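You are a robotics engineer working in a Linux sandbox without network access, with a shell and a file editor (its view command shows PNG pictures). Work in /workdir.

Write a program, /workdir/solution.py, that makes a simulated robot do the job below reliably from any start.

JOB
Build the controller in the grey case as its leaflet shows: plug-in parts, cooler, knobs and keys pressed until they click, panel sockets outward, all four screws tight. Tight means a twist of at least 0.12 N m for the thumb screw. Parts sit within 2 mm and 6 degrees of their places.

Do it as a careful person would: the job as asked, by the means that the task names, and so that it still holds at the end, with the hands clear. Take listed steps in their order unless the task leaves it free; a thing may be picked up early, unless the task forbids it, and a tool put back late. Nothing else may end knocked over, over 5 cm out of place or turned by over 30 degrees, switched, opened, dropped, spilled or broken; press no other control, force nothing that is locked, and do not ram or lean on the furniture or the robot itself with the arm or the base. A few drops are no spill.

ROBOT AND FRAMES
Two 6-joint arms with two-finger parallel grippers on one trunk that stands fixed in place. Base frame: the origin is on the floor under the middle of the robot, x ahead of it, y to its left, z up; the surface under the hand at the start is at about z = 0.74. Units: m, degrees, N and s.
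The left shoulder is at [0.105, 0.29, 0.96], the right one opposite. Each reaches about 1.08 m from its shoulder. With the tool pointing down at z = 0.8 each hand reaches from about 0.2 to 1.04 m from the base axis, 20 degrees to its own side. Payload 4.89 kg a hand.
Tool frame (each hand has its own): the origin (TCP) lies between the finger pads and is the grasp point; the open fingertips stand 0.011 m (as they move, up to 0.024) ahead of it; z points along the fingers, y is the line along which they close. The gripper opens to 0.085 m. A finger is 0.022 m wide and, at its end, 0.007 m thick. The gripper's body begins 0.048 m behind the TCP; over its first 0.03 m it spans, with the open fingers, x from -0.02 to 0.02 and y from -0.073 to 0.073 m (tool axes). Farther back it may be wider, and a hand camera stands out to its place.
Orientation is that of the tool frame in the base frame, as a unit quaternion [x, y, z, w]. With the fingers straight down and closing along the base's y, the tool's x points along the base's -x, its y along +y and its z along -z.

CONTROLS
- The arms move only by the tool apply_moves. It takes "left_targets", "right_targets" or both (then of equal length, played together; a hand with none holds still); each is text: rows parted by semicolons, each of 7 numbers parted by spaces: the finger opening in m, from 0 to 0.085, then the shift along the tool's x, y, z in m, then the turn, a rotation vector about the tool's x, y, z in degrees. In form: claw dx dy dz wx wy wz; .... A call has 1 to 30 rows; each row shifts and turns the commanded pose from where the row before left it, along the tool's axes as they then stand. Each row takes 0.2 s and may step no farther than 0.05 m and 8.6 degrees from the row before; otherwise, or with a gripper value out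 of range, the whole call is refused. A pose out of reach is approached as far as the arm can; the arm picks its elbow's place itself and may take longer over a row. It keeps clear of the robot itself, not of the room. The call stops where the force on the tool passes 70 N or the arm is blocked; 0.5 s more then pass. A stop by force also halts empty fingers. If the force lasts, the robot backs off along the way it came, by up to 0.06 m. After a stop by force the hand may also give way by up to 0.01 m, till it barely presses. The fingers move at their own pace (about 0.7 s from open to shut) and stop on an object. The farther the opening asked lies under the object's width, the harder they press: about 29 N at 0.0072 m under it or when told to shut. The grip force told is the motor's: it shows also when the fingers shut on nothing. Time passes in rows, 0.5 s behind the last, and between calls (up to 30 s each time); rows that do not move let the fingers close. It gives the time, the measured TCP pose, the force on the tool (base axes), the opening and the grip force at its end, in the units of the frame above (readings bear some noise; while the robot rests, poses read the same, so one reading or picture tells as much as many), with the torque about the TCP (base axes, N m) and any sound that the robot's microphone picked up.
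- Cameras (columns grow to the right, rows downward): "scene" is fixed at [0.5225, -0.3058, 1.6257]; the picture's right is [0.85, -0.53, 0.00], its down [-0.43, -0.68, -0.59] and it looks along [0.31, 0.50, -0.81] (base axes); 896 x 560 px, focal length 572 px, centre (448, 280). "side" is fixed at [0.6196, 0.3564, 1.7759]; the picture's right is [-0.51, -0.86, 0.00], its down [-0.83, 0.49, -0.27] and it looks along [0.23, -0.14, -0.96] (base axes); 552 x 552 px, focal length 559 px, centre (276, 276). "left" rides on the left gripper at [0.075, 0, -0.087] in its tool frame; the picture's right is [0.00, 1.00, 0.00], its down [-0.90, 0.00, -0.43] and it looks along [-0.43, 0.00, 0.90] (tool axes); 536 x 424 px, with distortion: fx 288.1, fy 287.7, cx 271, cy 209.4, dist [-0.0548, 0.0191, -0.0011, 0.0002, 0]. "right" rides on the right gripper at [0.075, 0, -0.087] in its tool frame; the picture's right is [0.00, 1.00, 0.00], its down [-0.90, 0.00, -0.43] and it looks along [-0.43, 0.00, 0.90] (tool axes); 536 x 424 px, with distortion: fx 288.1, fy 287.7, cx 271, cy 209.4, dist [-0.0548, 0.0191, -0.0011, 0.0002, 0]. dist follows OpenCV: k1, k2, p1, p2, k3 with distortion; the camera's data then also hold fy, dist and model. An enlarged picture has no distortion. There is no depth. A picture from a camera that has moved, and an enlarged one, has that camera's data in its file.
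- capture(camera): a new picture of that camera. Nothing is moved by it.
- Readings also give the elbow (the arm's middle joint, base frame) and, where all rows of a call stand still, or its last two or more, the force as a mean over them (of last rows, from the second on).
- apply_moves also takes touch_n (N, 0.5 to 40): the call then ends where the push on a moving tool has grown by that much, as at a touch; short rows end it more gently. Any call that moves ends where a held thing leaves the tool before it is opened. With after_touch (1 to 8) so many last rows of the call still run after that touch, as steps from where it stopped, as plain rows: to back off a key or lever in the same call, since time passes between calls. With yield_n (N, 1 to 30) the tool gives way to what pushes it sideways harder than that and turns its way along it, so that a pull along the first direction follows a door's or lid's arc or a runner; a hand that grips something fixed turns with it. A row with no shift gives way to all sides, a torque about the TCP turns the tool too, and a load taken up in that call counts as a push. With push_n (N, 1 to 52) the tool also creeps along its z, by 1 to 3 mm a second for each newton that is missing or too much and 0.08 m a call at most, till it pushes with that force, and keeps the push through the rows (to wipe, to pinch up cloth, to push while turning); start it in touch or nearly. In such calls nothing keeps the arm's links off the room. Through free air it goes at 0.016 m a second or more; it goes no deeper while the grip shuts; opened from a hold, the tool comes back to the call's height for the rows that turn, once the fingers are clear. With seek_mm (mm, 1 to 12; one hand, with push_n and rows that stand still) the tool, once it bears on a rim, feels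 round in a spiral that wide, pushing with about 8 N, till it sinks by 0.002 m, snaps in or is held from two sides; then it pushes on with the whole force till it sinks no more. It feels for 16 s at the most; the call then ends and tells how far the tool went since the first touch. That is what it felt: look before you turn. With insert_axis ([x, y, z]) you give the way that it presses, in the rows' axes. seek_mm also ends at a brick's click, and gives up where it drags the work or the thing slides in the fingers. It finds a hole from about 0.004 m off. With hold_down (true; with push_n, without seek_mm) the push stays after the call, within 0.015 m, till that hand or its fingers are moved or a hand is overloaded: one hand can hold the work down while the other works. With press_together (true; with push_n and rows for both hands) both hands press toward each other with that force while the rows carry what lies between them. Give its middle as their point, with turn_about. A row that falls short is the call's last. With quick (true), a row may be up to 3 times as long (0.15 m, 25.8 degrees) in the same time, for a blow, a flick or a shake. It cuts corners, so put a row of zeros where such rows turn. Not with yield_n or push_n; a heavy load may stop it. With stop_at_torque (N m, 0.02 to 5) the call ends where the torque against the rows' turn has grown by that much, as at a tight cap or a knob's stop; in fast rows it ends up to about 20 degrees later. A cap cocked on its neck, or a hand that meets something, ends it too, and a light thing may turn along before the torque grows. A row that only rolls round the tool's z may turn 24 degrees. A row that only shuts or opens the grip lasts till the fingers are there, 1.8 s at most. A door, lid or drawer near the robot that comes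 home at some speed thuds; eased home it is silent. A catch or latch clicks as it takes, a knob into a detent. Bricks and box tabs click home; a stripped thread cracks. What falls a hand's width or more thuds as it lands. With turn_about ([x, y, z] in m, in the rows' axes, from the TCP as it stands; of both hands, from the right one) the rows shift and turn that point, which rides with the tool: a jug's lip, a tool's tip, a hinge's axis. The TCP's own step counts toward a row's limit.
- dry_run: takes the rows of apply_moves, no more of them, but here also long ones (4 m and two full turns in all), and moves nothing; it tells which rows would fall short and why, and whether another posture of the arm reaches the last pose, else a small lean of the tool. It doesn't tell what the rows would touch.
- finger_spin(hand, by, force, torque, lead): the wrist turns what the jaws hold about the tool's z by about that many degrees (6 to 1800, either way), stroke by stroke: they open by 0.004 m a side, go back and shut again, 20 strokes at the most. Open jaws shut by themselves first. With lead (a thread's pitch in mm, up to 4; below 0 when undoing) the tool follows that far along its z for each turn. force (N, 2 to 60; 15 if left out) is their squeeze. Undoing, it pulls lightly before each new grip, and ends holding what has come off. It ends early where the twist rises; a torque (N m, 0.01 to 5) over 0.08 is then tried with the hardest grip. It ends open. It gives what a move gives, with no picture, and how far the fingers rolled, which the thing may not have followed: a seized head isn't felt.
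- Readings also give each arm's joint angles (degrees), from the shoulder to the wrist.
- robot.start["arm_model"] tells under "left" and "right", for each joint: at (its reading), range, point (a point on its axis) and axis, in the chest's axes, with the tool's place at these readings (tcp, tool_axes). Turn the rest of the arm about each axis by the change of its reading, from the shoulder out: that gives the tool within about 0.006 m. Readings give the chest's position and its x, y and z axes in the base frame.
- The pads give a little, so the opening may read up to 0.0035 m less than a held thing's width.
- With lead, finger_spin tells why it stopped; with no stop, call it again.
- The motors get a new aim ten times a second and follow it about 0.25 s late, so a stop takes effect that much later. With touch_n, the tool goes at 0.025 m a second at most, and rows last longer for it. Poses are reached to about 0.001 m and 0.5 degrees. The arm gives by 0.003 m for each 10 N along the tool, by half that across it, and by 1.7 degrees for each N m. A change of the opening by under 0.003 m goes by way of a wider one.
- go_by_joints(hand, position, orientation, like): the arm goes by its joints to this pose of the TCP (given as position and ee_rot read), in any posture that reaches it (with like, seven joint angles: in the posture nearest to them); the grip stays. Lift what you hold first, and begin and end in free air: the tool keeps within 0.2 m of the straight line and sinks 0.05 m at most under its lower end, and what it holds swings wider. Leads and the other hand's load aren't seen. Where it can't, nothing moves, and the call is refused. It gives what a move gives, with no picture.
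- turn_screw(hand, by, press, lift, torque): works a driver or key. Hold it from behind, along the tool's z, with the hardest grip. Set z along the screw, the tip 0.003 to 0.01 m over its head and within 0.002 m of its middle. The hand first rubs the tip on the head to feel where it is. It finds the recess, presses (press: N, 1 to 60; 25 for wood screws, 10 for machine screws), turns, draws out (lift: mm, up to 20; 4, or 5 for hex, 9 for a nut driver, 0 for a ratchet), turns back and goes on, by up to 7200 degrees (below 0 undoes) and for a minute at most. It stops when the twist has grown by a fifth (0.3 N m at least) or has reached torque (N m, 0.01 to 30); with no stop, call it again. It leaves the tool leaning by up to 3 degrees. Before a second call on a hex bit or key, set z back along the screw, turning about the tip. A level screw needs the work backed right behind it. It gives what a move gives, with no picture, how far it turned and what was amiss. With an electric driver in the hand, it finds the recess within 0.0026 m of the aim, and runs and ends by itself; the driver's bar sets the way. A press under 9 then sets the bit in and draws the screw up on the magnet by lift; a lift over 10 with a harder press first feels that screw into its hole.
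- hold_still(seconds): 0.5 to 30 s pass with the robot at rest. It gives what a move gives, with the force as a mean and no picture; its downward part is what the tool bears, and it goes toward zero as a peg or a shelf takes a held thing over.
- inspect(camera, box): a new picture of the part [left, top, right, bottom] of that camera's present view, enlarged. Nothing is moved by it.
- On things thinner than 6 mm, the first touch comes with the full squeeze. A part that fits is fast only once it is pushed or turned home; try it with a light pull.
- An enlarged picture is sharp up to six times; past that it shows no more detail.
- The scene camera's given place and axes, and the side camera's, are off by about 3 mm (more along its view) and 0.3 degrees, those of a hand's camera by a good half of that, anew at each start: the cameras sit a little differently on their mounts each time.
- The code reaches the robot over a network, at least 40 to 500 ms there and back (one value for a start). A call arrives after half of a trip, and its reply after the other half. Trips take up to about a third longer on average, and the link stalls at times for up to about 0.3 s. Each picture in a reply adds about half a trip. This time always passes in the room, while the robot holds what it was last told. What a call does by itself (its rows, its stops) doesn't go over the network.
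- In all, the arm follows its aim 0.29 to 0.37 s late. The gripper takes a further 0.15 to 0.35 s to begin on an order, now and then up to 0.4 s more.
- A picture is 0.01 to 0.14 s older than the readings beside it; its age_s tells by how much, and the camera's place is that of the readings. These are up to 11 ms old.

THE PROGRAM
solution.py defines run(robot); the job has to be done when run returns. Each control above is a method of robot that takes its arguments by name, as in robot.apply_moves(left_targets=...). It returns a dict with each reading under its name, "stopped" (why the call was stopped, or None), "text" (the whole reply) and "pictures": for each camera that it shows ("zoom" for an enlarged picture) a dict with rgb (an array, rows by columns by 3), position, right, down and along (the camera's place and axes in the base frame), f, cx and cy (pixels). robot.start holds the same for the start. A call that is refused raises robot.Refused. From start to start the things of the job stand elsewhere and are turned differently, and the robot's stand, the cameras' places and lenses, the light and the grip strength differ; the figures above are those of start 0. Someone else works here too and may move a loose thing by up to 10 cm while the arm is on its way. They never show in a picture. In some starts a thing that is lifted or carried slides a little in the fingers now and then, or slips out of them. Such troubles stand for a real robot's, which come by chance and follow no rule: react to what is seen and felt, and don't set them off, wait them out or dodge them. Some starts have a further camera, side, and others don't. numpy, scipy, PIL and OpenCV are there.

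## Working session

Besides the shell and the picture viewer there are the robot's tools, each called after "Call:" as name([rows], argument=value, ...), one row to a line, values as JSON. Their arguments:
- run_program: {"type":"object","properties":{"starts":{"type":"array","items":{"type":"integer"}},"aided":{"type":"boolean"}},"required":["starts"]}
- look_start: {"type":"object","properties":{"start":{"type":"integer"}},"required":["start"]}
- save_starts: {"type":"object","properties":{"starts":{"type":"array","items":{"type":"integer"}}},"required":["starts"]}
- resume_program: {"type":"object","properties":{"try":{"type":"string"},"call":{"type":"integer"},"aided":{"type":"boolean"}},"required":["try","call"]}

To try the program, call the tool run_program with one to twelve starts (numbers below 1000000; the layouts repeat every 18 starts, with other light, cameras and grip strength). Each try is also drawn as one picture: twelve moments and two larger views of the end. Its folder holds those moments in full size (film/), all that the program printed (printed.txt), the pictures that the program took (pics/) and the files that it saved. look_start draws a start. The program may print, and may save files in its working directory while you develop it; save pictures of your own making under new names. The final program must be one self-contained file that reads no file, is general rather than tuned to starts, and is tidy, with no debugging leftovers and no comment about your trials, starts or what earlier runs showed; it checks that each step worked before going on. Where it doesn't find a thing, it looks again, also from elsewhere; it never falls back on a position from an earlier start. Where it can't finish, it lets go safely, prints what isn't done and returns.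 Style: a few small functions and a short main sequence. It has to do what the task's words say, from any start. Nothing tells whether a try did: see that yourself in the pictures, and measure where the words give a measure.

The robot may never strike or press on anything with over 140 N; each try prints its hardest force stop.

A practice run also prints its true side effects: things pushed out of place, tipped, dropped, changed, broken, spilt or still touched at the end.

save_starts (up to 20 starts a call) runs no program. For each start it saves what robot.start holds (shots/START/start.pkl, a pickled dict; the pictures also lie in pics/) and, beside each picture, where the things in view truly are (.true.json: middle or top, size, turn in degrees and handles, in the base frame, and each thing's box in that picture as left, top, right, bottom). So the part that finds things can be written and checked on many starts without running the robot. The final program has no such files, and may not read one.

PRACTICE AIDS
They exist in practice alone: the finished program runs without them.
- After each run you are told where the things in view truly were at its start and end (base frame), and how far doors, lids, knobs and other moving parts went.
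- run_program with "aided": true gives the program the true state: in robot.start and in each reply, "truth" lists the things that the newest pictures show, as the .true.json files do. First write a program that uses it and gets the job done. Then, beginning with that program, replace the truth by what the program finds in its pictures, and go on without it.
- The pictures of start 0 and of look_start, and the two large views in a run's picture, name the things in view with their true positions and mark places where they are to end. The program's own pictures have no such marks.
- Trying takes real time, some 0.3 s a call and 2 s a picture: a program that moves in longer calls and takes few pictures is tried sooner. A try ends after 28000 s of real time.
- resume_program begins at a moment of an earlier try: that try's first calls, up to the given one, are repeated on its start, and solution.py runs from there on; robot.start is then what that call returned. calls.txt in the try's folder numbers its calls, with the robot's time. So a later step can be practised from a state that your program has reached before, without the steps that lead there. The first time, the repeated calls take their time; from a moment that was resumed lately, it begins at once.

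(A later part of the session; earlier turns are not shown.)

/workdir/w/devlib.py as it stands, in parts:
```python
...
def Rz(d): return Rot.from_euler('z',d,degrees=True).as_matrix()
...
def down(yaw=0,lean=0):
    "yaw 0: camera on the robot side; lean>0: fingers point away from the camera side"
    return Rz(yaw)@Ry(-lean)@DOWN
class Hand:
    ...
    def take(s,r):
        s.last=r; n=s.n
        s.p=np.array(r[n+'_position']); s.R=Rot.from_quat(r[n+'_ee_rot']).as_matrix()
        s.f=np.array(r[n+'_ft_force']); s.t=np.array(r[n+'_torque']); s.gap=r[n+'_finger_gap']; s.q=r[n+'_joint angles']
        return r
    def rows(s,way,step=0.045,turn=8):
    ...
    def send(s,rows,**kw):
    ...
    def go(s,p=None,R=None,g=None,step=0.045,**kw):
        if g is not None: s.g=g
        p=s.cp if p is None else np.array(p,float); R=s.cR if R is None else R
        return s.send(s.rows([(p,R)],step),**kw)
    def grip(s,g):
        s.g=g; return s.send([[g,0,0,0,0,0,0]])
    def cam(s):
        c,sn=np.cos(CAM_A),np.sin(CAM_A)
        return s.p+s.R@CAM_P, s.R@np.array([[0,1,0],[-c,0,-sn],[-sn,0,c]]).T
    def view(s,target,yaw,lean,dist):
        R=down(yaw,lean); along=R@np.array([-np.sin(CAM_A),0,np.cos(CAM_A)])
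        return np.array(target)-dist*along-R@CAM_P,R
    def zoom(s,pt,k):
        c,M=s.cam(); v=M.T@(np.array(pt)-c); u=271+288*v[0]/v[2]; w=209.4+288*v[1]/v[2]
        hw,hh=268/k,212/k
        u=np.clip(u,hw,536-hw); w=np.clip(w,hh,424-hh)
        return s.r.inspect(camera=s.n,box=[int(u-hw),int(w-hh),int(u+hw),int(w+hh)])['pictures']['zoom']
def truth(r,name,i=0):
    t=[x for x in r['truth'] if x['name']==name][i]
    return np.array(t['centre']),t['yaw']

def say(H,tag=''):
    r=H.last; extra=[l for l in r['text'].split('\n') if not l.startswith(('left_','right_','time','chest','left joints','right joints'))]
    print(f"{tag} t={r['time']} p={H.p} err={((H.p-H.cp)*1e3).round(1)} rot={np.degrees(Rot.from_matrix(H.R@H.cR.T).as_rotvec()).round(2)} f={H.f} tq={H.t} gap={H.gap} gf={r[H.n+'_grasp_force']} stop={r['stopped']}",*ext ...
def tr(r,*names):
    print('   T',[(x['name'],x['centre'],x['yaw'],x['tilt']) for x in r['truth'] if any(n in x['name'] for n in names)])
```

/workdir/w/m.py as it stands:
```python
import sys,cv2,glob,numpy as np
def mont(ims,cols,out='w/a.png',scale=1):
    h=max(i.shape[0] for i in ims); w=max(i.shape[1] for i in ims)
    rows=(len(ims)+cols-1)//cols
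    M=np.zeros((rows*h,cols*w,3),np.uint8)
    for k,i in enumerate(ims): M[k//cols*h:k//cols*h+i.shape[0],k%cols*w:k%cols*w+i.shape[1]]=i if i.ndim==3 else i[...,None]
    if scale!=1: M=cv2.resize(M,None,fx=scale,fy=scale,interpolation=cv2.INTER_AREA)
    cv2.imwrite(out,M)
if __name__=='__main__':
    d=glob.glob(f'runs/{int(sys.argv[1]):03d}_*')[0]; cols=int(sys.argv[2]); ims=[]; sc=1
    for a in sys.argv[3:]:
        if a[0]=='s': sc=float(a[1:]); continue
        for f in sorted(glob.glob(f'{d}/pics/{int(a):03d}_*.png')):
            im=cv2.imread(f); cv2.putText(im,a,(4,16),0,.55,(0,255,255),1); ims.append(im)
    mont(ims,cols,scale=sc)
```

Call:
run_program(starts=[6], aided=true)

```text
start 6: the program ran to its end; ended at 47 s after 37 calls; force stops 1, the hardest at 70 N; side effects: none; picture: runs/006_start6/film.png
truly, at the start (base frame, m): controller case middle [0.897, 0.179, 0.764], turned -65.0 degrees; main board middle [0.664, 0.396, 0.78], turned -83.0 degrees; case fan middle [0.941, 0.431, 0.763], turned -72.0 degrees; input panel middle [0.943, -0.089, 0.764], turned -97.0 degrees; output panel middle [0.987, -0.094, 0.764], turned -97.0 degrees; controller cover middle [0.754, -0.094, 0.764], turned -87.0 degrees; plug-in relay middle [0.859, 0.505, 0.761], turned 18.0 degrees; power brick middle [0.875, 0.46, 0.759], turned -72.0 degrees; radio card middle [0.911, 0.522, 0.761], turned -72.0 degrees; input card middle [0.926, 0.477, 0.761], turned 108.0 degrees; backup battery middle [0.89, 0.414, 0.762], turned -72.0 degrees; processor cooler middle [0.808, 0.477, 0.764], turned -72.0 degrees; key cap middle [0.824, 0.428, 0.759], turned -72.0 degrees; key cap middle [0.836, 0.392, 0.759], turned -72.0 degrees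; thumb screw middle [0.905, 0.003, 0.754], turned -97.0 degrees; thumb screw middle [0.901, -0.03, 0.754], turned -97.0 degrees
truly, at the end (base frame, m): controller case middle [0.897, 0.179, 0.764], turned -65.0 degrees; main board middle [0.664, 0.396, 0.78], turned -83.0 degrees; case fan middle [0.968, 0.449, 0.763], turned -69.0 degrees; input panel middle [0.977, -0.084, 0.764], turned -89.0 degrees; output panel middle [1.021, -0.083, 0.764], turned -89.0 degrees; controller cover middle [0.797, -0.098, 0.763], turned -87.0 degrees; plug-in relay middle [0.882, 0.519, 0.761], turned 22.0 degrees; power brick middle [0.901, 0.474, 0.759], turned -68.0 degrees; radio card middle [0.933, 0.539, 0.761], turned -69.0 degrees; input card middle [0.951, 0.494, 0.761], turned 111.0 degrees; backup battery middle [0.918, 0.43, 0.762], turned -69.0 degrees; processor cooler middle [0.833, 0.488, 0.764], turned -68.0 degrees; key cap middle [0.852, 0.44, 0.759], turned -68.0 degrees; key cap middle [0.866, 0.405, 0.759], turned -69.0 degrees; thumb screw middle [0.926, 0.002, 0.754], turned -88.0 degrees; thumb screw middle [0.926, -0.032, 0.754], turned -88.0 degrees
0.04] gap=0.0 gf=22.4 stop=None stops so far: 1, the hardest at 70 N
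drag t=24.6 p=[0.7095 0.2694 0.8086] err=[ 2.7  0.8 -3.3] rot=[ 0.1  -0.06  0.16] f=[ 0.2 -0.4  0.1] tq=[ 0.03 -0.01 -0.02] gap=0.0 gf=23.2 stop=None stops so far: 1, the hardest at 70 N
   T [('controller case', [0.897, 0.179, 0.764], -65.0, 0), ('case fan', [0.941, 0.431, 0.763], -72.0, 0)]
 t=27.5 p=[0.7074 0.2699 0.887 ] err=[ 0.6  1.3 -4.9] rot=[ 0.04 -0.16  0.16] f=[ 0.1 -1.  -0.5] tq=[-0.03 -0.01  0.01] gap=0.0299 gf=0.0 stop=None stops so far: 1, the hardest at 70 N
 t=31.1 p=[0.7801 0.3973 0.8267] err=[ 0.4 -0.2 -3.3] rot=[-0.04 -0.47  0.06] f=[-0.6  0.3 -0.6] tq=[0.01 0.   0.02] gap=0.0002 gf=23.6 stop=None stops so far: 1, the hardest at 70 N
 t=32.3 p=[0.7804 0.3974 0.764 ] err=[ 0.7 -0.1 -3. ] rot=[-0.08 -0.24  0.19] f=[-2.9 -0.5  4.4] tq=[-0.03  0.11  0.  ] gap=0.0002 gf=23.3 stop=None stops so far: 1, the hardest at 70 N
push foam t=34.4 p=[0.8037 0.4061 0.7639] err=[0. 0. 0.] rot=[0. 0. 0.] f=[-0.3 -0.1  1.7] tq=[0.01 0.01 0.  ] gap=0.0002 gf=23.3 stop=stopped in row 4 (left hand): the force on the tool changed by as much as was asked; the commanded pose now lies on the row's line, as far along as the tool got stops so far: 1, the hardest at 70 N stopped in row 4 (left hand): the force on the tool changed by as much as was asked; the commanded pose now lies on the row's line, as far along as the tool got
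   T [('power brick', [0.901, 0.474, 0.759], -68.0, 0)]
 t=37.1 p=[0.7924 0.4061 0.8643] err=[-1.3  0.   0.4] rot=[0. 0. 0.] f=[-0.1 -0.5 -0.6] tq=[0.03 0.04 0.02] gap=0.0002 gf=23.3 stop=None stops so far: 1, the hardest at 70 N
 t=39.8 p=[ 0.8413 -0.1046  0.8303] err=[1.2 2.  0.3] rot=[-0.21  0.24  0.  ] f=[0.3 0.4 0.3] tq=[0.02 0.03 0.01] gap=0.0003 gf=22.1 stop=None stops so far: 1, the hardest at 70 N
 t=41.0 p=[ 0.8382 -0.1079  0.7681] err=[-1.9 -1.3  1.1] rot=[-0.34  0.02  0.  ] f=[1.5 0.1 2.6] tq=[ 0.02 -0.05  0.01] gap=0.0003 gf=22.7 stop=None stops so far: 1, the hardest at 70 N
push foam t=43.8 p=[ 0.8876 -0.1136  0.7674] err=[-2.1 -0.9  0.4] rot=[-0.33  0.25  0.12] f=[-4.9  1.   1. ] tq=[0.03 0.11 0.  ] gap=0.0003 gf=22.1 stop=None stops so far: 1, the hardest at 70 N
   T [('input panel', [0.977, -0.084, 0.764], -89.0, 1), ('output panel', [1.021, -0.083, 0.764], -89.0, 3)]
 t=46.5 p=[ 0.8796 -0.1106  0.8684] err=[-0.1  2.1  1.4] rot=[-0.35 -0.09  0.  ] f=[-0.5 -0.8  0.3] tq=[-0.01  0.    0.  ] gap=0.0003 gf=21.9 stop=None stops so far: 1, the hardest at 70 N
```

```bash
cd /workdir; head -12 runs/006*/printed.txt | cut -c1-420; ls runs/006*/pics/*.png | sed 's/.*\///;s/.png//' | tr '\n' ' '
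```

```text
 t=1.4 p=[0.703  0.2975 0.9508] err=[ 3.  -2.5  0.8] rot=[0.11 0.23 0.  ] f=[ 0.1 -0.3  0.2] tq=[ 0.02  0.05 -0.02] gap=0.0852 gf=0.0 stop=None
 t=3.4 p=[0.9016 0.195  0.9623] err=[ 1.6 -5.   2.3] rot=[0.08 0.12 0.14] f=[-0.4  0.  -0.5] tq=[ 0.02 -0.01  0.01] gap=0.0852 gf=0.1 stop=None
 t=8.2 p=[0.8018 0.3018 0.8993] err=[ 1.8  1.8 -0.7] rot=[-0.23 -0.23 -0.  ] f=[ 0.8 -0.7  0.1] tq=[ 0.   -0.01 -0.01] gap=0.0852 gf=0.0 stop=None
 t=12.0 p=[0.8554 0.269  0.8309] err=[0.  0.7 0.9] rot=[-0.13  0.22 -0.09] f=[-0.3 -0.1  0.7] tq=[-0.03  0.06 -0.01] gap=0.03 gf=0.1 stop=None
 t=13.5 p=[0.8572 0.2699 0.8106] err=[ 1.8  1.6 30.6] rot=[-0.48  0.31 -0.25] f=[-9.9  4.1 57.2] tq=[-0.28  0.87 -0.28] gap=0.0342 gf=10.6 stop=None
grip t=15.0 p=[0.8568 0.2686 0.8119] err=[0. 0. 0.] rot=[0. 0. 0.] f=[-9.4 -2.2 19.7] tq=[-0.14  0.45 -0.03] gap=0.0 gf=22.5 stop=stopped in row 1 (left hand): the force on the tool passed its limit at 70 N (the readings are from after the stop); the commanded pose is now the measured one stops so far: 1, the hardest at 70 N stopped in row 1 (left hand): the force on the tool passed its limit at 70 N (the readings ar
lift t=16.4 p=[0.8584 0.2696 0.8137] err=[ 1.6  1.  -2.2] rot=[ 0.1  -0.06  0.16] f=[-0.1 -0.7 -0.4] tq=[0.07 0.04 0.01] gap=0.0 gf=22.9 stop=None stops so far: 1, the hardest at 70 N
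down t=17.9 p=[0.8577 0.2698 0.8117] err=[ 0.9  1.2 -0.2] rot=[ 0.04 -0.16  0.16] f=[-0.5  0.3  4.3] tq=[-0.01 -0.01 -0.04] gap=0.0 gf=22.4 stop=None stops so far: 1, the hardest at 70 N
drag t=24.6 p=[0.7095 0.2694 0.8086] err=[ 2.7  0.8 -3.3] rot=[ 0.1  -0.06  0.16] f=[ 0.2 -0.4  0.1] tq=[ 0.03 -0.01 -0.02] gap=0.0 gf=23.2 stop=None stops so far: 1, the hardest at 70 N
   T [('controller case', [0.897, 0.179, 0.764], -65.0, 0), ('case fan', [0.941, 0.431, 0.763], -72.0, 0)]
 t=27.5 p=[0.7074 0.2699 0.887 ] err=[ 0.6  1.3 -4.9] rot=[ 0.04 -0.16  0.16] f=[ 0.1 -1.  -0.5] tq=[-0.03 -0.01  0.01] gap=0.0299 gf=0.0 stop=None stops so far: 1, the hardest at 70 N
 t=31.1 p=[0.7801 0.3973 0.8267] err=[ 0.4 -0.2 -3.3] rot=[-0.04 -0.47  0.06] f=[-0.6  0.3 -0.6] tq=[0.01 0.   0.02] gap=0.0002 gf=23.6 stop=None stops so far: 1, the hardest at 70 N
000_left 000_right 000_scene 000_side 003_left 004_zoom 005_zoom 006_zoom 007_zoom 008_zoom 009_zoom 011_zoom 012_zoom 013_zoom 014_zoom 015_zoom 016_zoom 027_side 034_side 042_side 
```

View /workdir/runs/006_start6/film.png

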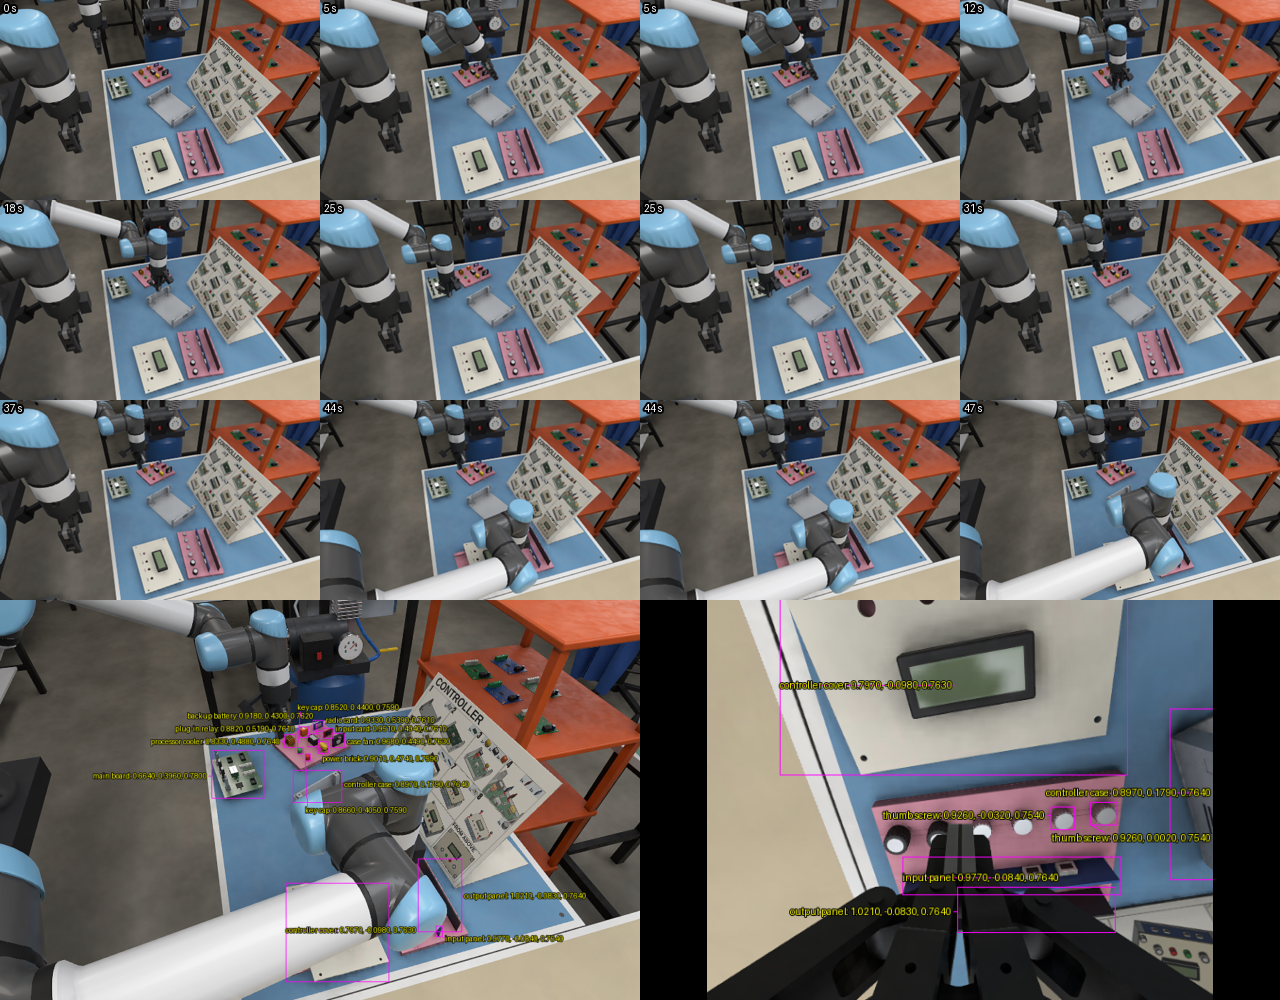

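```bash
cd /workdir; python3 - <<'E'
import cv2,sys
sys.path.insert(0,'w')
from m import mont
d='runs/006_start6/pics/'
ims=[cv2.imread(d+f'{i:03d}_zoom.png')[::-1,::-1].copy() for i in [16,15,14,13,12,11,9,8,7,6,5]]+[cv2.imread(d+'003_left.png')[::-1,::-1].copy()]
mont(ims,4,scale=.75)
E
```

```text
(no output)
```

View /workdir/w/a.png

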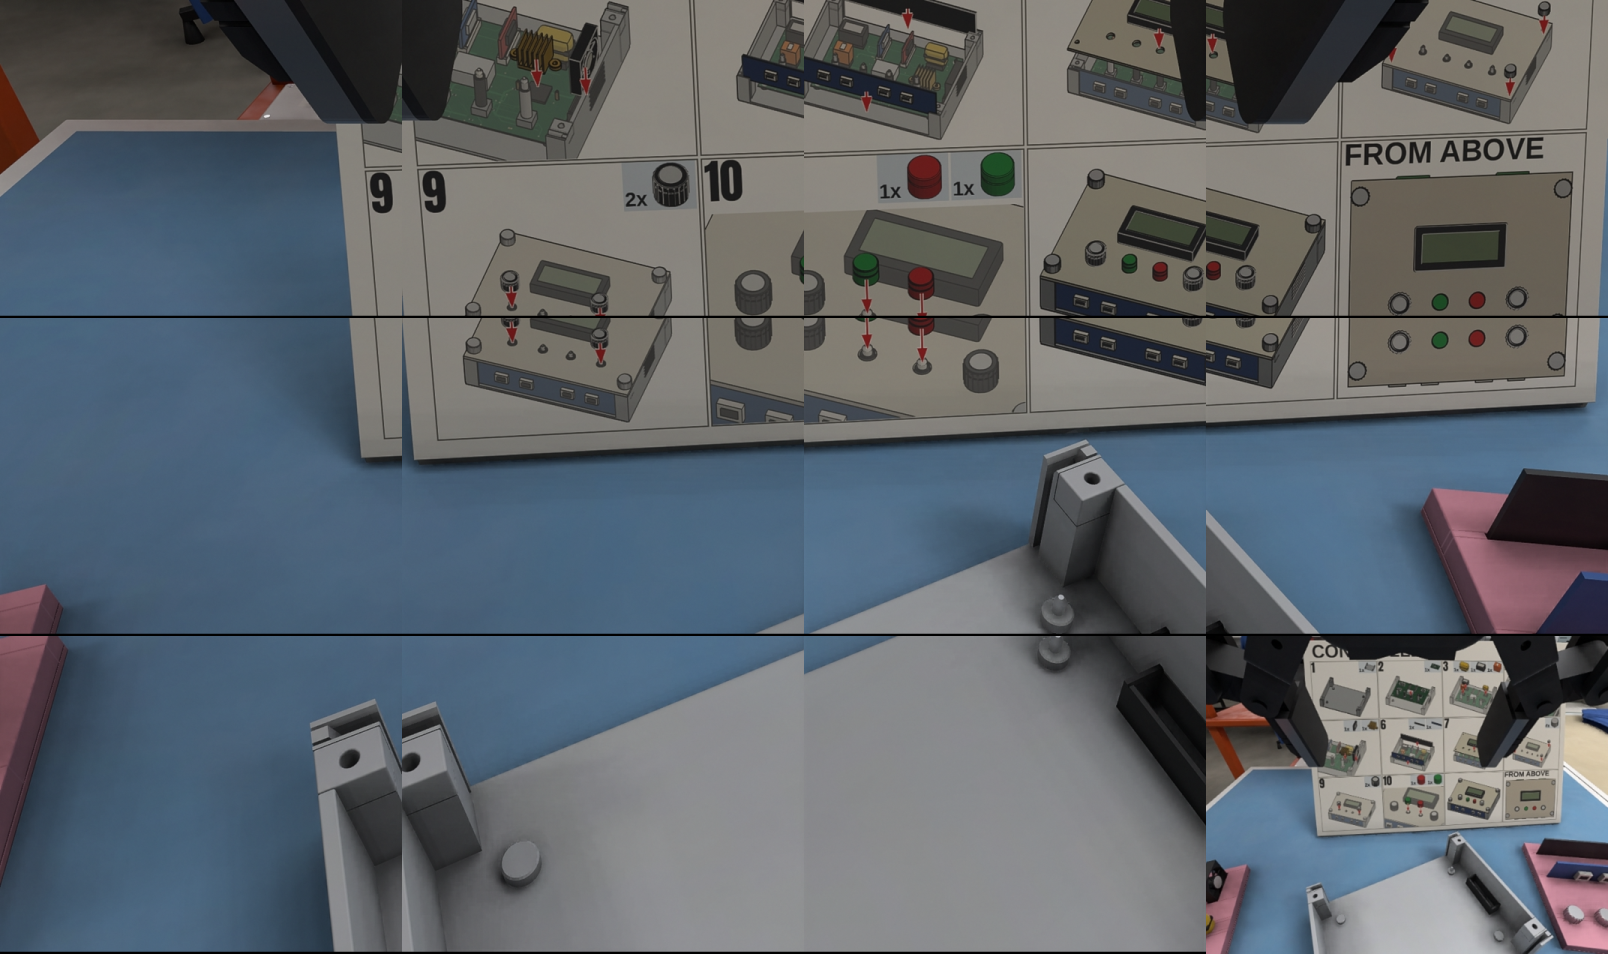

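```bash
cd /workdir; cat > w/t4.py <<'E'
def run(robot):
    L=Hand(robot,'left'); Rr=Hand(robot,'right'); st=robot.start
    c,yaw=truth(st,'controller case')
    P=lambda a,b,z=0:np.array([c[0],c[1],.74])+Rz(yaw)@[a,b,z]
    L.go([0.7,0.3,0.9],down(0)); say(L)
    for i in range(2): L.grip(.085); say(L,'still')
    for d in [(1,0,0),(1,0,0),(-1,0,0),(-1,0,0),(0,.5,0),(0,.5,0),(0,-.5,0),(0,-.5,0),(0,0,.3),(0,0,-.3),(0,0,-20),(0,0,20),(30,0,0),(-30,0,0)]:
        p=L.p; L.go(L.cp+np.array(d)*1e-3,step=.01); print(d,((L.p-p)*1e3).round(1),((L.p-L.cp)*1e3).round(1),np.degrees(Rot.from_matrix(L.R@L.cR.T).as_rotvec()).round(2))
    L.take(robot.hold_still(seconds=2)); say(L,'hold')
    L.go([0.8,0.2,1.0],down(0,35)); say(L)
    c0,M=L.cam()
    pic=robot.capture(camera='left')
    L.go([0.9,0.2,1.0],down(0,50)); say(L)
    pic=robot.capture(camera='left')
    for j in range(3):
        for i in range(4):
            robot.inspect(camera='left',box=[105+i*82,90+j*65,105+i*82+90,90+j*65+71])
    L.go([0.8,0.3,0.9],down(0)); say(L)
    R=down(yaw+90)
    L.go(P(-.0985,0,.09),R,g=.03); say(L)
    L.go(P(-.0985,0,.048),step=.01,touch_n=8); say(L)
    L.grip(0); say(L,'grip')
    L.go(L.cp+[0,0,.006],step=.002,touch_n=12); say(L,'lift')
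    L.go(L.cp+[0,0,-.006],step=.002,touch_n=12); say(L,'down')
    L.go([.68,.28,L.cp[2]],down(0),step=.01,touch_n=15); say(L,'drag'); tr(robot.capture(camera='side'),'case')
    L.grip(.03); L.go(L.cp+[0,0,.08]); say(L)
    tr(robot.capture(camera='side'),'case')
E
cat w/devlib.py w/t4.py > solution.py; sed -i "s/stop={r\['stopped'\]}\",\*extra)/stop={str(r['stopped'])[:60]}\",*[e[:150] for e in extra if not e.startswith('stop')])/" w/devlib.py;  cat w/devlib.py w/t4.py > solution.py
```

```text
(no output)
```

Call:
run_program(starts=[16], aided=true)

```text
start 16: the program ran to its end; ended at 58 s after 45 calls; force stops 0; side effects: none; picture: runs/007_start16/film.png
truly, at the start (base frame, m): controller case middle [0.886, 0.206, 0.764], turned -76.0 degrees; main board middle [0.677, 0.465, 0.78], turned -77.0 degrees; case fan middle [0.92, 0.403, 0.763], turned -86.0 degrees; input panel middle [0.903, -0.099, 0.764], turned -90.0 degrees; output panel middle [0.947, -0.099, 0.764], turned -90.0 degrees; controller cover middle [0.68, -0.08, 0.764], turned -107.0 degrees; plug-in relay middle [0.861, 0.495, 0.761], turned 4.0 degrees; power brick middle [0.864, 0.447, 0.759], turned -86.0 degrees; radio card middle [0.914, 0.499, 0.761], turned -86.0 degrees; input card middle [0.917, 0.451, 0.761], turned 94.0 degrees; backup battery middle [0.867, 0.399, 0.762], turned -86.0 degrees; processor cooler middle [0.803, 0.482, 0.764], turned -86.0 degrees; key cap middle [0.806, 0.43, 0.759], turned -86.0 degrees; key cap middle [0.809, 0.392, 0.759], turned -86.0 degrees; thumb screw middle [0.854, -0.012, 0.754], turned -90.0 degrees; thumb screw middle [0.854, -0.046, 0.754], turned -90.0 degrees
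truly, at the end (base frame, m): controller case middle [0.684, 0.183, 0.764], turned -89.0 degrees; main board middle [0.677, 0.465, 0.78], turned -77.0 degrees; case fan middle [0.92, 0.403, 0.763], turned -86.0 degrees; input panel middle [0.903, -0.099, 0.764], turned -90.0 degrees; output panel middle [0.947, -0.099, 0.764], turned -90.0 degrees; controller cover middle [0.68, -0.08, 0.764], turned -107.0 degrees; plug-in relay middle [0.861, 0.495, 0.761], turned 4.0 degrees; power brick middle [0.864, 0.447, 0.759], turned -86.0 degrees; radio card middle [0.914, 0.499, 0.761], turned -86.0 degrees; input card middle [0.917, 0.451, 0.761], turned 94.0 degrees; backup battery middle [0.867, 0.399, 0.762], turned -86.0 degrees; processor cooler middle [0.803, 0.482, 0.764], turned -86.0 degrees; key cap middle [0.806, 0.43, 0.759], turned -86.0 degrees; key cap middle [0.809, 0.392, 0.759], turned -86.0 degrees; thumb screw middle [0.854, -0.012, 0.754], turned -90.0 degrees; thumb screw middle [0.854, -0.046, 0.754], turned -90.0 degrees
, 0) [-1.   0.4 -0.5] [-0.2  0.6  0.9] [0. 0. 0.]
(-1, 0, 0) [-0.6 -0.9  0.7] [ 0.2 -0.3  1.6] [0. 0. 0.]
(0, 0.5, 0) [ 0.3  1.1 -1.1] [0.5 0.3 0.5] [0. 0. 0.]
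(0, 0.5, 0) [ 0.  -0.1 -0.1] [ 0.5 -0.3  0.4] [0. 0. 0.]
(0, -0.5, 0) [0.  0.1 0. ] [0.5 0.3 0.4] [0. 0. 0.]
(0, -0.5, 0) [ 0.  -0.1  0. ] [0.5 0.7 0.4] [0. 0. 0.]
(0, 0, 0.3) [0.  0.1 0. ] [0.5 0.8 0.1] [0. 0. 0.]
(0, 0, -0.3) [-0.5 -1.2 -1. ] [ 0.  -0.4 -0.6] [0. 0. 0.]
(0, 0, -20) [ -0.1   0.3 -19.3] [-0.1 -0.1  0.1] [0. 0. 0.]
(0, 0, 20) [ 1.5  0.5 20.4] [1.4 0.4 0.5] [0. 0. 0.]
(30, 0, 0) [29.1 -0.8  0.7] [ 0.5 -0.4  1.2] [0.   0.11 0.  ]
(-30, 0, 0) [-29.5   0.9  -0.2] [1.  0.5 1. ] [ 0.   -0.11  0.  ]
hold t=23.8 p=[0.701  0.3007 0.901 ] err=[1.  0.7 1. ] rot=[0. 0. 0.] f=[-0.5  0.2  0.6] tq=[ 0.    0.   -0.02] gap=0.0851 gf=0.0 stop=None
 t=25.9 p=[0.8015 0.1989 1.0014] err=[ 1.5 -1.1  1.4] rot=[-0.14  0.2   0.07] f=[-0.9  0.3 -0.5] tq=[-0.01 -0.03  0.  ] gap=0.0851 gf=0.0 stop=None
 t=27.9 p=[0.9014 0.1982 0.9978] err=[ 1.4 -1.8 -2.2] rot=[0.1  0.31 0.05] f=[-0.3  0.2  1.2] tq=[ 0.03  0.   -0.01] gap=0.0851 gf=0.1 stop=None
 t=35.4 p=[0.7995 0.2993 0.9004] err=[-0.5 -0.7  0.4] rot=[-0.11 -0.    0.23] f=[0.1 0.5 0.2] tq=[ 0.02  0.02 -0.01] gap=0.0851 gf=0.0 stop=None
 t=37.4 p=[0.8605 0.3003 0.8298] err=[-1.7 -1.3 -0.2] rot=[-0.21 -0.14 -0.33] f=[ 0.2  0.1 -0.3] tq=[ 0.   -0.01  0.02] gap=0.03 gf=0.1 stop=None
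 t=40.0 p=[0.8622 0.3015 0.788 ] err=[ 0.  -0.1 -0. ] rot=[-0.21 -0.14 -0.33] f=[ 1.1 -0.7 -1.1] tq=[-0.01  0.   -0.03] gap=0.03 gf=0.0 stop=None
grip t=41.8 p=[0.8621 0.3015 0.7881] err=[-0.1 -0.1  0.1] rot=[-0.1  -0.13  0.25] f=[-1.  -0.1 -0.8] tq=[ 0.01 -0.08  0.07] gap=0.004 gf=24.8 stop=None
lift t=43.4 p=[0.8621 0.3011 0.7922] err=[-0.1 -0.5 -1.8] rot=[0.34 0.04 0.25] f=[ 0.3  0.2 -5.4] tq=[0.33 0.06 0.08] gap=0.004 gf=24.7 stop=None
down t=45.1 p=[0.8627 0.3022 0.7885] err=[0.5 0.6 0.5] rot=[ 0.01 -0.11  0.14] f=[-0.2  0.2 -3.3] tq=[ 0.01  0.12 -0.02] gap=0.004 gf=25.3 stop=None
drag t=53.3 p=[0.6799 0.2808 0.7887] err=[-0.1  0.8  0.7] rot=[-0.   -0.23  0.69] f=[4.9 0.7 1.4] tq=[-0.08  0.13  0.5 ] gap=0.004 gf=25.7 stop=None
   T [('controller case', [0.684, 0.183, 0.764], -89.0, 0), ('case fan', [0.92, 0.403, 0.763], -86.0, 0)]
 t=57.5 p=[0.6799 0.2802 0.8684] err=[-0.1  0.2  0.4] rot=[-0.   -0.11  0.11] f=[ 0.3  0.1 -0.9] tq=[-0.05  0.01 -0.02] gap=0.0301 gf=0.0 stop=None
   T [('controller case', [0.684, 0.183, 0.764], -89.0, 0), ('case fan', [0.92, 0.403, 0.763], -86.0, 0)]
```

```bash
cd /workdir; head -22 runs/007*/printed.txt | cut -c1-220; python3 - <<'E'
import cv2,sys,glob
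sys.path.insert(0,'w')
from m import mont
f=sorted(glob.glob('runs/007*/pics/*zoom.png'))
ims=[cv2.imread(x)[::-1,::-1].copy() for x in f[::-1]]
mont(ims,4,scale=.75)
E
```

```text
 t=2.0 p=[0.6996 0.3013 0.9019] err=[-0.4  1.3  1.9] rot=[0.   0.23 0.  ] f=[-0.1  0.1 -0.2] tq=[0.01 0.02 0.01] gap=0.0851 gf=0.1 stop=None
still t=3.1 p=[0.6997 0.3013 0.9015] err=[-0.3  1.3  1.5] rot=[0. 0. 0.] f=[ 0.6 -0.7 -0.4] tq=[ 0.    0.04 -0.01] gap=0.0851 gf=0.1 stop=None
still t=4.1 p=[0.6997 0.3013 0.9015] err=[-0.3  1.3  1.5] rot=[0. 0. 0.] f=[0.8 0.2 0.4] tq=[-0.03 -0.01 -0.03] gap=0.0851 gf=0.1 stop=None
(1, 0, 0) [ 1.1 -0.7 -1.2] [-0.2  0.6  0.3] [0. 0. 0.]
(1, 0, 0) [ 1.  -0.4  1.1] [-0.2  0.2  1.4] [0. 0. 0.]
(-1, 0, 0) [-1.   0.4 -0.5] [-0.2  0.6  0.9] [0. 0. 0.]
(-1, 0, 0) [-0.6 -0.9  0.7] [ 0.2 -0.3  1.6] [0. 0. 0.]
(0, 0.5, 0) [ 0.3  1.1 -1.1] [0.5 0.3 0.5] [0. 0. 0.]
(0, 0.5, 0) [ 0.  -0.1 -0.1] [ 0.5 -0.3  0.4] [0. 0. 0.]
(0, -0.5, 0) [0.  0.1 0. ] [0.5 0.3 0.4] [0. 0. 0.]
(0, -0.5, 0) [ 0.  -0.1  0. ] [0.5 0.7 0.4] [0. 0. 0.]
(0, 0, 0.3) [0.  0.1 0. ] [0.5 0.8 0.1] [0. 0. 0.]
(0, 0, -0.3) [-0.5 -1.2 -1. ] [ 0.  -0.4 -0.6] [0. 0. 0.]
(0, 0, -20) [ -0.1   0.3 -19.3] [-0.1 -0.1  0.1] [0. 0. 0.]
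(0, 0, 20) [ 1.5  0.5 20.4] [1.4 0.4 0.5] [0. 0. 0.]
(30, 0, 0) [29.1 -0.8  0.7] [ 0.5 -0.4  1.2] [0.   0.11 0.  ]
(-30, 0, 0) [-29.5   0.9  -0.2] [1.  0.5 1. ] [ 0.   -0.11  0.  ]
hold t=23.8 p=[0.701  0.3007 0.901 ] err=[1.  0.7 1. ] rot=[0. 0. 0.] f=[-0.5  0.2  0.6] tq=[ 0.    0.   -0.02] gap=0.0851 gf=0.0 stop=None
 t=25.9 p=[0.8015 0.1989 1.0014] err=[ 1.5 -1.1  1.4] rot=[-0.14  0.2   0.07] f=[-0.9  0.3 -0.5] tq=[-0.01 -0.03  0.  ] gap=0.0851 gf=0.0 stop=None
 t=27.9 p=[0.9014 0.1982 0.9978] err=[ 1.4 -1.8 -2.2] rot=[0.1  0.31 0.05] f=[-0.3  0.2  1.2] tq=[ 0.03  0.   -0.01] gap=0.0851 gf=0.1 stop=None
 t=35.4 p=[0.7995 0.2993 0.9004] err=[-0.5 -0.7  0.4] rot=[-0.11 -0.    0.23] f=[0.1 0.5 0.2] tq=[ 0.02  0.02 -0.01] gap=0.0851 gf=0.0 stop=None
 t=37.4 p=[0.8605 0.3003 0.8298] err=[-1.7 -1.3 -0.2] rot=[-0.21 -0.14 -0.33] f=[ 0.2  0.1 -0.3] tq=[ 0.   -0.01  0.02] gap=0.03 gf=0.1 stop=None
```

View /workdir/w/a.png

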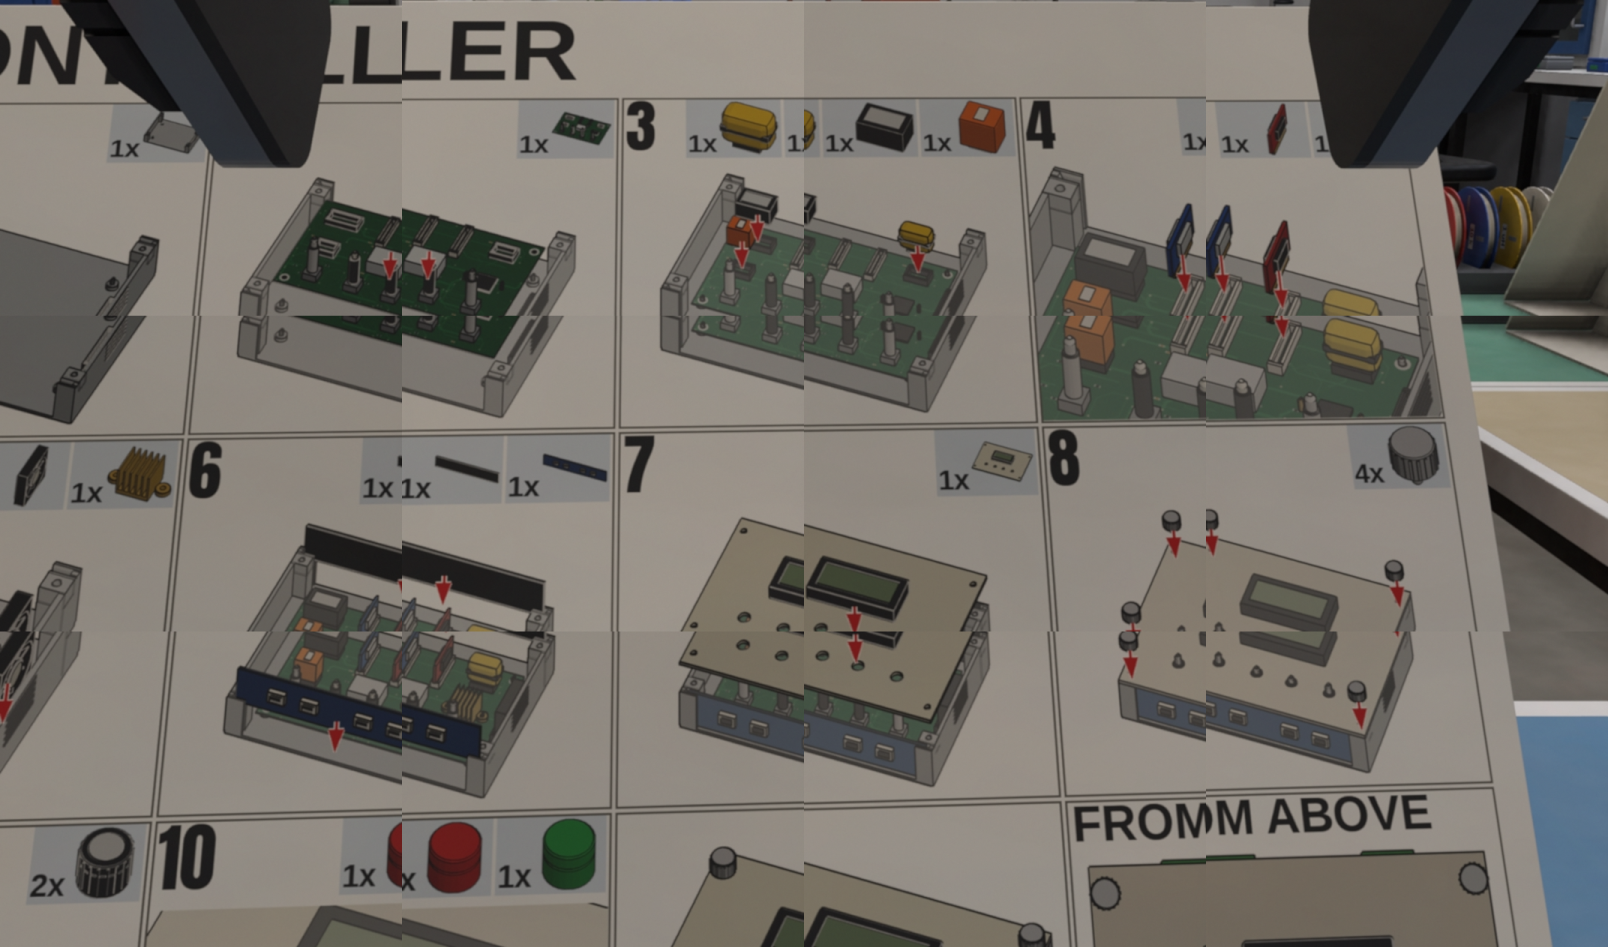

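```bash
cd /workdir; cat > w/t5.py <<'E'
def run(robot):
    L=Hand(robot,'left'); Rr=Hand(robot,'right'); st=robot.start
    c,yaw=truth(st,'main board')
    p,R=L.view([c[0],c[1],.756],0,-25.5,.17)
    L.go(p,R); L.grip(.085)
    log=[]
    def shot():
        z=robot.inspect(camera='left',box=[220,170,320,249]); pic=z['pictures']['zoom']
        log.append((L.cp.copy(),L.p.copy(),pic,L.q,{k:v for k,v in z.items() if k not in('pictures','truth')}))
    shot()
    for d in [(0,0,0),(1,0,0),(1,0,0),(-1,0,0),(-1,0,0),(0,.5,0),(0,.5,0),(0,-.5,0),(0,-.5,0),(.2,0,0),(.2,0,0),(.2,0,0),(.2,0,0),(-.2,0,0),(-.2,0,0),(-.2,0,0),(-.2,0,0)]:
        L.go(L.cp+np.array(d)*1e-3,step=.01); shot()
    for d in [(30,0,0),(-30,0,0),(0,30,0),(0,-30,0),(0,0,30),(0,0,-10),(0,0,30),(0,0,30)]:
        L.send(L.rows([(L.cp+np.array(d)*1e-3,R),(L.cp,R)],.015)); shot()
        L.grip(.085); shot()
    pickle.dump(log,open('log.pkl','wb'))
E
cat w/devlib.py w/t5.py > solution.py
```

```text
(no output)
```

Call:
run_program(starts=[3], aided=true)

```text
start 3: the program ran to its end; ended at 43 s after 69 calls; force stops 0; side effects: none; picture: runs/008_start3/film.png
truly, at the start (base frame, m): controller case middle [0.824, 0.205, 0.764], turned -89.0 degrees; main board middle [0.683, 0.474, 0.78], turned -86.0 degrees; case fan middle [0.956, 0.444, 0.763], turned -67.0 degrees; input panel middle [0.93, -0.032, 0.764], turned -99.0 degrees; output panel middle [0.973, -0.039, 0.764], turned -99.0 degrees; controller cover middle [0.722, -0.057, 0.764], turned -78.0 degrees; plug-in relay middle [0.869, 0.511, 0.761], turned 23.0 degrees; power brick middle [0.887, 0.467, 0.759], turned -67.0 degrees; radio card middle [0.918, 0.532, 0.761], turned -67.0 degrees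; input card middle [0.937, 0.488, 0.761], turned 113.0 degrees; backup battery middle [0.906, 0.423, 0.762], turned -67.0 degrees; processor cooler middle [0.819, 0.479, 0.764], turned -67.0 degrees; key cap middle [0.84, 0.431, 0.759], turned -67.0 degrees; key cap middle [0.854, 0.396, 0.759], turned -67.0 degrees; thumb screw middle [0.895, 0.061, 0.754], turned -99.0 degrees; thumb screw middle [0.89, 0.028, 0.754], turned -99.0 degrees
truly, at the end (base frame, m): controller case middle [0.824, 0.205, 0.764], turned -89.0 degrees; main board middle [0.683, 0.474, 0.78], turned -86.0 degrees; case fan middle [0.956, 0.444, 0.763], turned -67.0 degrees; input panel middle [0.93, -0.032, 0.764], turned -99.0 degrees; output panel middle [0.973, -0.039, 0.764], turned -99.0 degrees; controller cover middle [0.722, -0.057, 0.764], turned -78.0 degrees; plug-in relay middle [0.869, 0.511, 0.761], turned 23.0 degrees; power brick middle [0.887, 0.467, 0.759], turned -67.0 degrees; radio card middle [0.918, 0.532, 0.761], turned -67.0 degrees; input card middle [0.937, 0.488, 0.761], turned 113.0 degrees; backup battery middle [0.906, 0.423, 0.762], turned -67.0 degrees; processor cooler middle [0.819, 0.479, 0.764], turned -67.0 degrees; key cap middle [0.84, 0.431, 0.759], turned -67.0 degrees; key cap middle [0.854, 0.396, 0.759], turned -67.0 degrees; thumb screw middle [0.895, 0.061, 0.754], turned -99.0 degrees; thumb screw middle [0.89, 0.028, 0.754], turned -99.0 degrees
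```

```bash
cd /workdir; ls runs/008*/; cat > w/an5.py <<'E'
import pickle,glob,numpy as np,cv2
log=pickle.load(open(glob.glob('runs/008*/**/log.pkl',recursive=True)[0],'rb'))
g=lambda p:cv2.cvtColor(p['rgb'],cv2.COLOR_RGB2GRAY).astype(np.float32)
c0,p0,i0=log[0][:3]
print(log[0][4].keys())
for c,p,i,q,z in log:
    W=np.eye(2,3,dtype=np.float32)
    s,_=cv2.phaseCorrelate(g(i0),g(i)); W[:,2]=s
    _,W=cv2.findTransformECC(g(i0),g(i),W,cv2.MOTION_TRANSLATION)
    d=0.17-0.014
    sh=-np.array([W[1,2],W[0,2]])/i['f']*d*1e3
    print('cmd',((c-c0)*1e3).round(1),'read',((p-c)*1e3).round(1),'cam-cmd',((i['position']-i0['position']-(c-c0))*1e3).round(1),'dal',((i['along']-i0['along'])[:2]*d*1e3).round(2),'img-cmd',(sh-(c-c0)[:2]*1e3).round(2))
E
python3 w/an5.py
```

```text
calls.txt
film
film.png
log.pkl
pics
printed.txt
solution.py
dict_keys(['stopped', 'text', '5.30 times; it has an f, cx and cy of its own'])
cmd [0. 0. 0.] read [-0.5 -1.6  0. ] cam-cmd [0. 0. 0.] dal [0. 0.] img-cmd [-0. -0.]
cmd [0. 0. 0.] read [-0.5 -1.6  0. ] cam-cmd [0. 0. 0.] dal [0. 0.] img-cmd [-0.01  0.01]
cmd [1. 0. 0.] read [-0.4 -0.6  0. ] cam-cmd [0.  0.8 0. ] dal [-0.05  0.  ] img-cmd [0.05 0.87]
cmd [2. 0. 0.] read [-0.3 -1.   1.1] cam-cmd [0.2 0.6 1.1] dal [-0.05  0.05] img-cmd [-0.02  0.65]
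cmd [1. 0. 0.] read [-0.3 -0.6  1.1] cam-cmd [0.  0.9 1. ] dal [0.08 0.03] img-cmd [0.13 0.87]
cmd [0. 0. 0.] read [-0.1 -0.5  0.2] cam-cmd [0.1 0.9 0.4] dal [0.06 0.03] img-cmd [0.19 0.89]
cmd [0.  0.5 0. ] read [-0.2  0.4  0.2] cam-cmd [0.3 1.7 0.4] dal [-0.02  0.05] img-cmd [0.24 1.53]
cmd [0. 1. 0.] read [-0.2 -0.2  0.2] cam-cmd [0.3 1.1 0.4] dal [0.   0.06] img-cmd [0.24 0.96]
cmd [0.  0.5 0. ] read [-0.2  0.3  0.2] cam-cmd [0.3 1.6 0.4] dal [0.   0.06] img-cmd [0.24 1.45]
cmd [0. 0. 0.] read [-0.1 -0.4  0.2] cam-cmd [0.2 1.2 0.3] dal [0.   0.03] img-cmd [0.13 0.94]
cmd [0.2 0.  0. ] read [-0.3 -0.4  0.2] cam-cmd [-0.1  1.2  0.3] dal [-0.02  0.02] img-cmd [-0.08  1.  ]
cmd [0.4 0.  0. ] read [ 0.4  0.2 -0.5] cam-cmd [ 0.9  1.8 -0.4] dal [-0.03  0.02] img-cmd [0.69 1.64]
cmd [0.6 0.  0. ] read [ 0.1 -0.   0.7] cam-cmd [0.8 1.7 0.9] dal [0.03 0.05] img-cmd [0.54 1.59]
cmd [0.8 0.  0. ] read [-0.1 -0.   0.7] cam-cmd [0.6 1.6 0.9] dal [0.02 0.05] img-cmd [0.33 1.59]
cmd [0.6 0.  0. ] read [ 0.1 -0.9  0.5] cam-cmd [0.4 0.6 0.7] dal [0.03 0.03] img-cmd [0.44 0.58]
cmd [0.4 0.  0. ] read [ 0.3 -0.8 -0.4] cam-cmd [ 0.6  0.4 -0.3] dal [-0.02  0.  ] img-cmd [0.64 0.63]
cmd [0.2 0.  0. ] read [ 0.5  0.4 -0.3] cam-cmd [ 0.8  1.5 -0.4] dal [ 0.   -0.02] img-cmd [0.93 1.63]
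cmd [0. 0. 0.] read [-0.3  0.4 -0.4] cam-cmd [ 0.2  1.8 -0.3] dal [0.08 0.05] img-cmd [0.19 1.76]
cmd [0. 0. 0.] read [-0.7  0.1 -0.1] cam-cmd [-0.3  1.5  0.1] dal [0.12 0.03] img-cmd [-0.27  1.51]
cmd [0. 0. 0.] read [-0.7 -0.1 -0.2] cam-cmd [-0.2  1.4 -0.1] dal [0.   0.03] img-cmd [-0.28  1.31]
cmd [0. 0. 0.] read [-0.5 -0.9 -0.2] cam-cmd [-0.1  0.7 -0.2] dal [0.   0.05] img-cmd [-0.17  0.66]
cmd [0. 0. 0.] read [-0.7 -0.7 -0.3] cam-cmd [-0.3  0.8 -0.2] dal [0.06 0.03] img-cmd [-0.32  0.82]
cmd [ 0. -0.  0.] read [-1.4 -0.8 -1.4] cam-cmd [-0.8  0.5 -1.3] dal [0.02 0.11] img-cmd [-1.02  0.68]
cmd [ 0. -0.  0.] read [-1.3 -0.9 -1.3] cam-cmd [-0.8  0.7 -1.3] dal [0.03 0.  ] img-cmd [-0.94  0.68]
cmd [ 0. -0.  0.] read [ 0.7 -0.1  0.5] cam-cmd [1.1 1.6 0.6] dal [ 0.03 -0.09] img-cmd [1.06 1.42]
cmd [ 0. -0.  0.] read [0.8 0.  0.5] cam-cmd [1.1 1.6 0.6] dal [ 0.05 -0.02] img-cmd [1.08 1.43]
cmd [ 0. -0.  0.] read [-0.1  0.6 -0.3] cam-cmd [ 0.3  2.5 -0.2] dal [0.   0.02] img-cmd [0.26 2.14]
cmd [ 0. -0.  0.] read [-0.2  0.8 -0.5] cam-cmd [ 0.2  2.5 -0.1] dal [0.03 0.02] img-cmd [0.16 2.25]
cmd [ 0. -0.  0.] read [ 0.1  0.7 -1.8] cam-cmd [ 0.   2.1 -1.4] dal [0.11 0.03] img-cmd [0.24 2.27]
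cmd [ 0. -0.  0.] read [ 0.1  0.7 -1.9] cam-cmd [ 0.1  2.1 -1.6] dal [0.03 0.02] img-cmd [0.21 2.29]
cmd [ 0. -0.  0.] read [ 0.2 -0.4 -1.4] cam-cmd [ 0.7  1.  -1.3] dal [-0.03  0.02] img-cmd [0.47 1.01]
cmd [ 0. -0.  0.] read [ 0.1 -0.4 -1.4] cam-cmd [ 0.6  1.1 -1.1] dal [0.02 0.02] img-cmd [0.41 1.06]
cmd [ 0. -0.  0.] read [ 1.3 -1.1 -1.4] cam-cmd [ 1.6  0.2 -1.3] dal [-0.09  0.05] img-cmd [1.47 0.34]
cmd [ 0. -0.  0.] read [ 1.2 -1.1 -1.3] cam-cmd [ 1.5  0.2 -1.1] dal [-0.03  0.05] img-cmd [1.37 0.33]
```

```bash
cd /workdir; cat > w/t6.py <<'E'
def run(robot):
    L=Hand(robot,'left')
    L.go([.7,.2,.9],down(0)); L.grip(.085)
    def series(tag,ds,**kw):
        E=[];t=L.last['time']
        for d in ds:
            L.go(L.cp+np.array(d)*1e-3,**kw); E.append((L.p-L.cp)*1e3)
        E=np.array(E); print(tag,'dt',round((L.last['time']-t)/len(ds),2),'mean',E.mean(0).round(2),'sd',E.std(0).round(2)); print('   ',' '.join(f'{e[0]:.1f},{e[1]:.1f},{e[2]:.1f}' for e in E))
    ud=[(0,0,-6),(0,0,6)]*7
    series('plain 1 row',ud)
    series('plain 6 rows',ud,step=.001)
    series('touch 1 row',ud,touch_n=5)
    series('touch 6 rows',ud,touch_n=5,step=.001)
    series('touch long',[(0,0,-40),(0,0,40)]*5,touch_n=5,step=.01)
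    series('yield',ud,yield_n=5,step=.002)
    series('tiny',[(0,0,.01)]*14)
    series('tiny touch',[(0,0,.01)]*14,touch_n=5)
    series('creep',[(0,0,-.5)]*14,touch_n=5)
    E=[]
    for i in range(8):
        L.send([[.085,0,0,.006*(-1)**i,0,0,0]]+[[.085,0,0,0,0,0,0]]*3); E.append((L.p-L.cp)*1e3)
    print('with still rows',np.round(E,1).tolist())
    for i in range(4):
        L.go([.7,.2,.93]); p=L.p; c=L.cp; L.send([[.085,0,0,0,0,0,0]]*3,push_n=3); print('push',((p-c)*1e3).round(1),((L.p-c)*1e3).round(1),L.last['stopped'],L.last['time'])
        L.cp=np.array([c[0],c[1],L.p[2]]); L.cR=down(0)
    say(L)
E
cat w/devlib.py w/t6.py > solution.py
```

```text
(no output)
```

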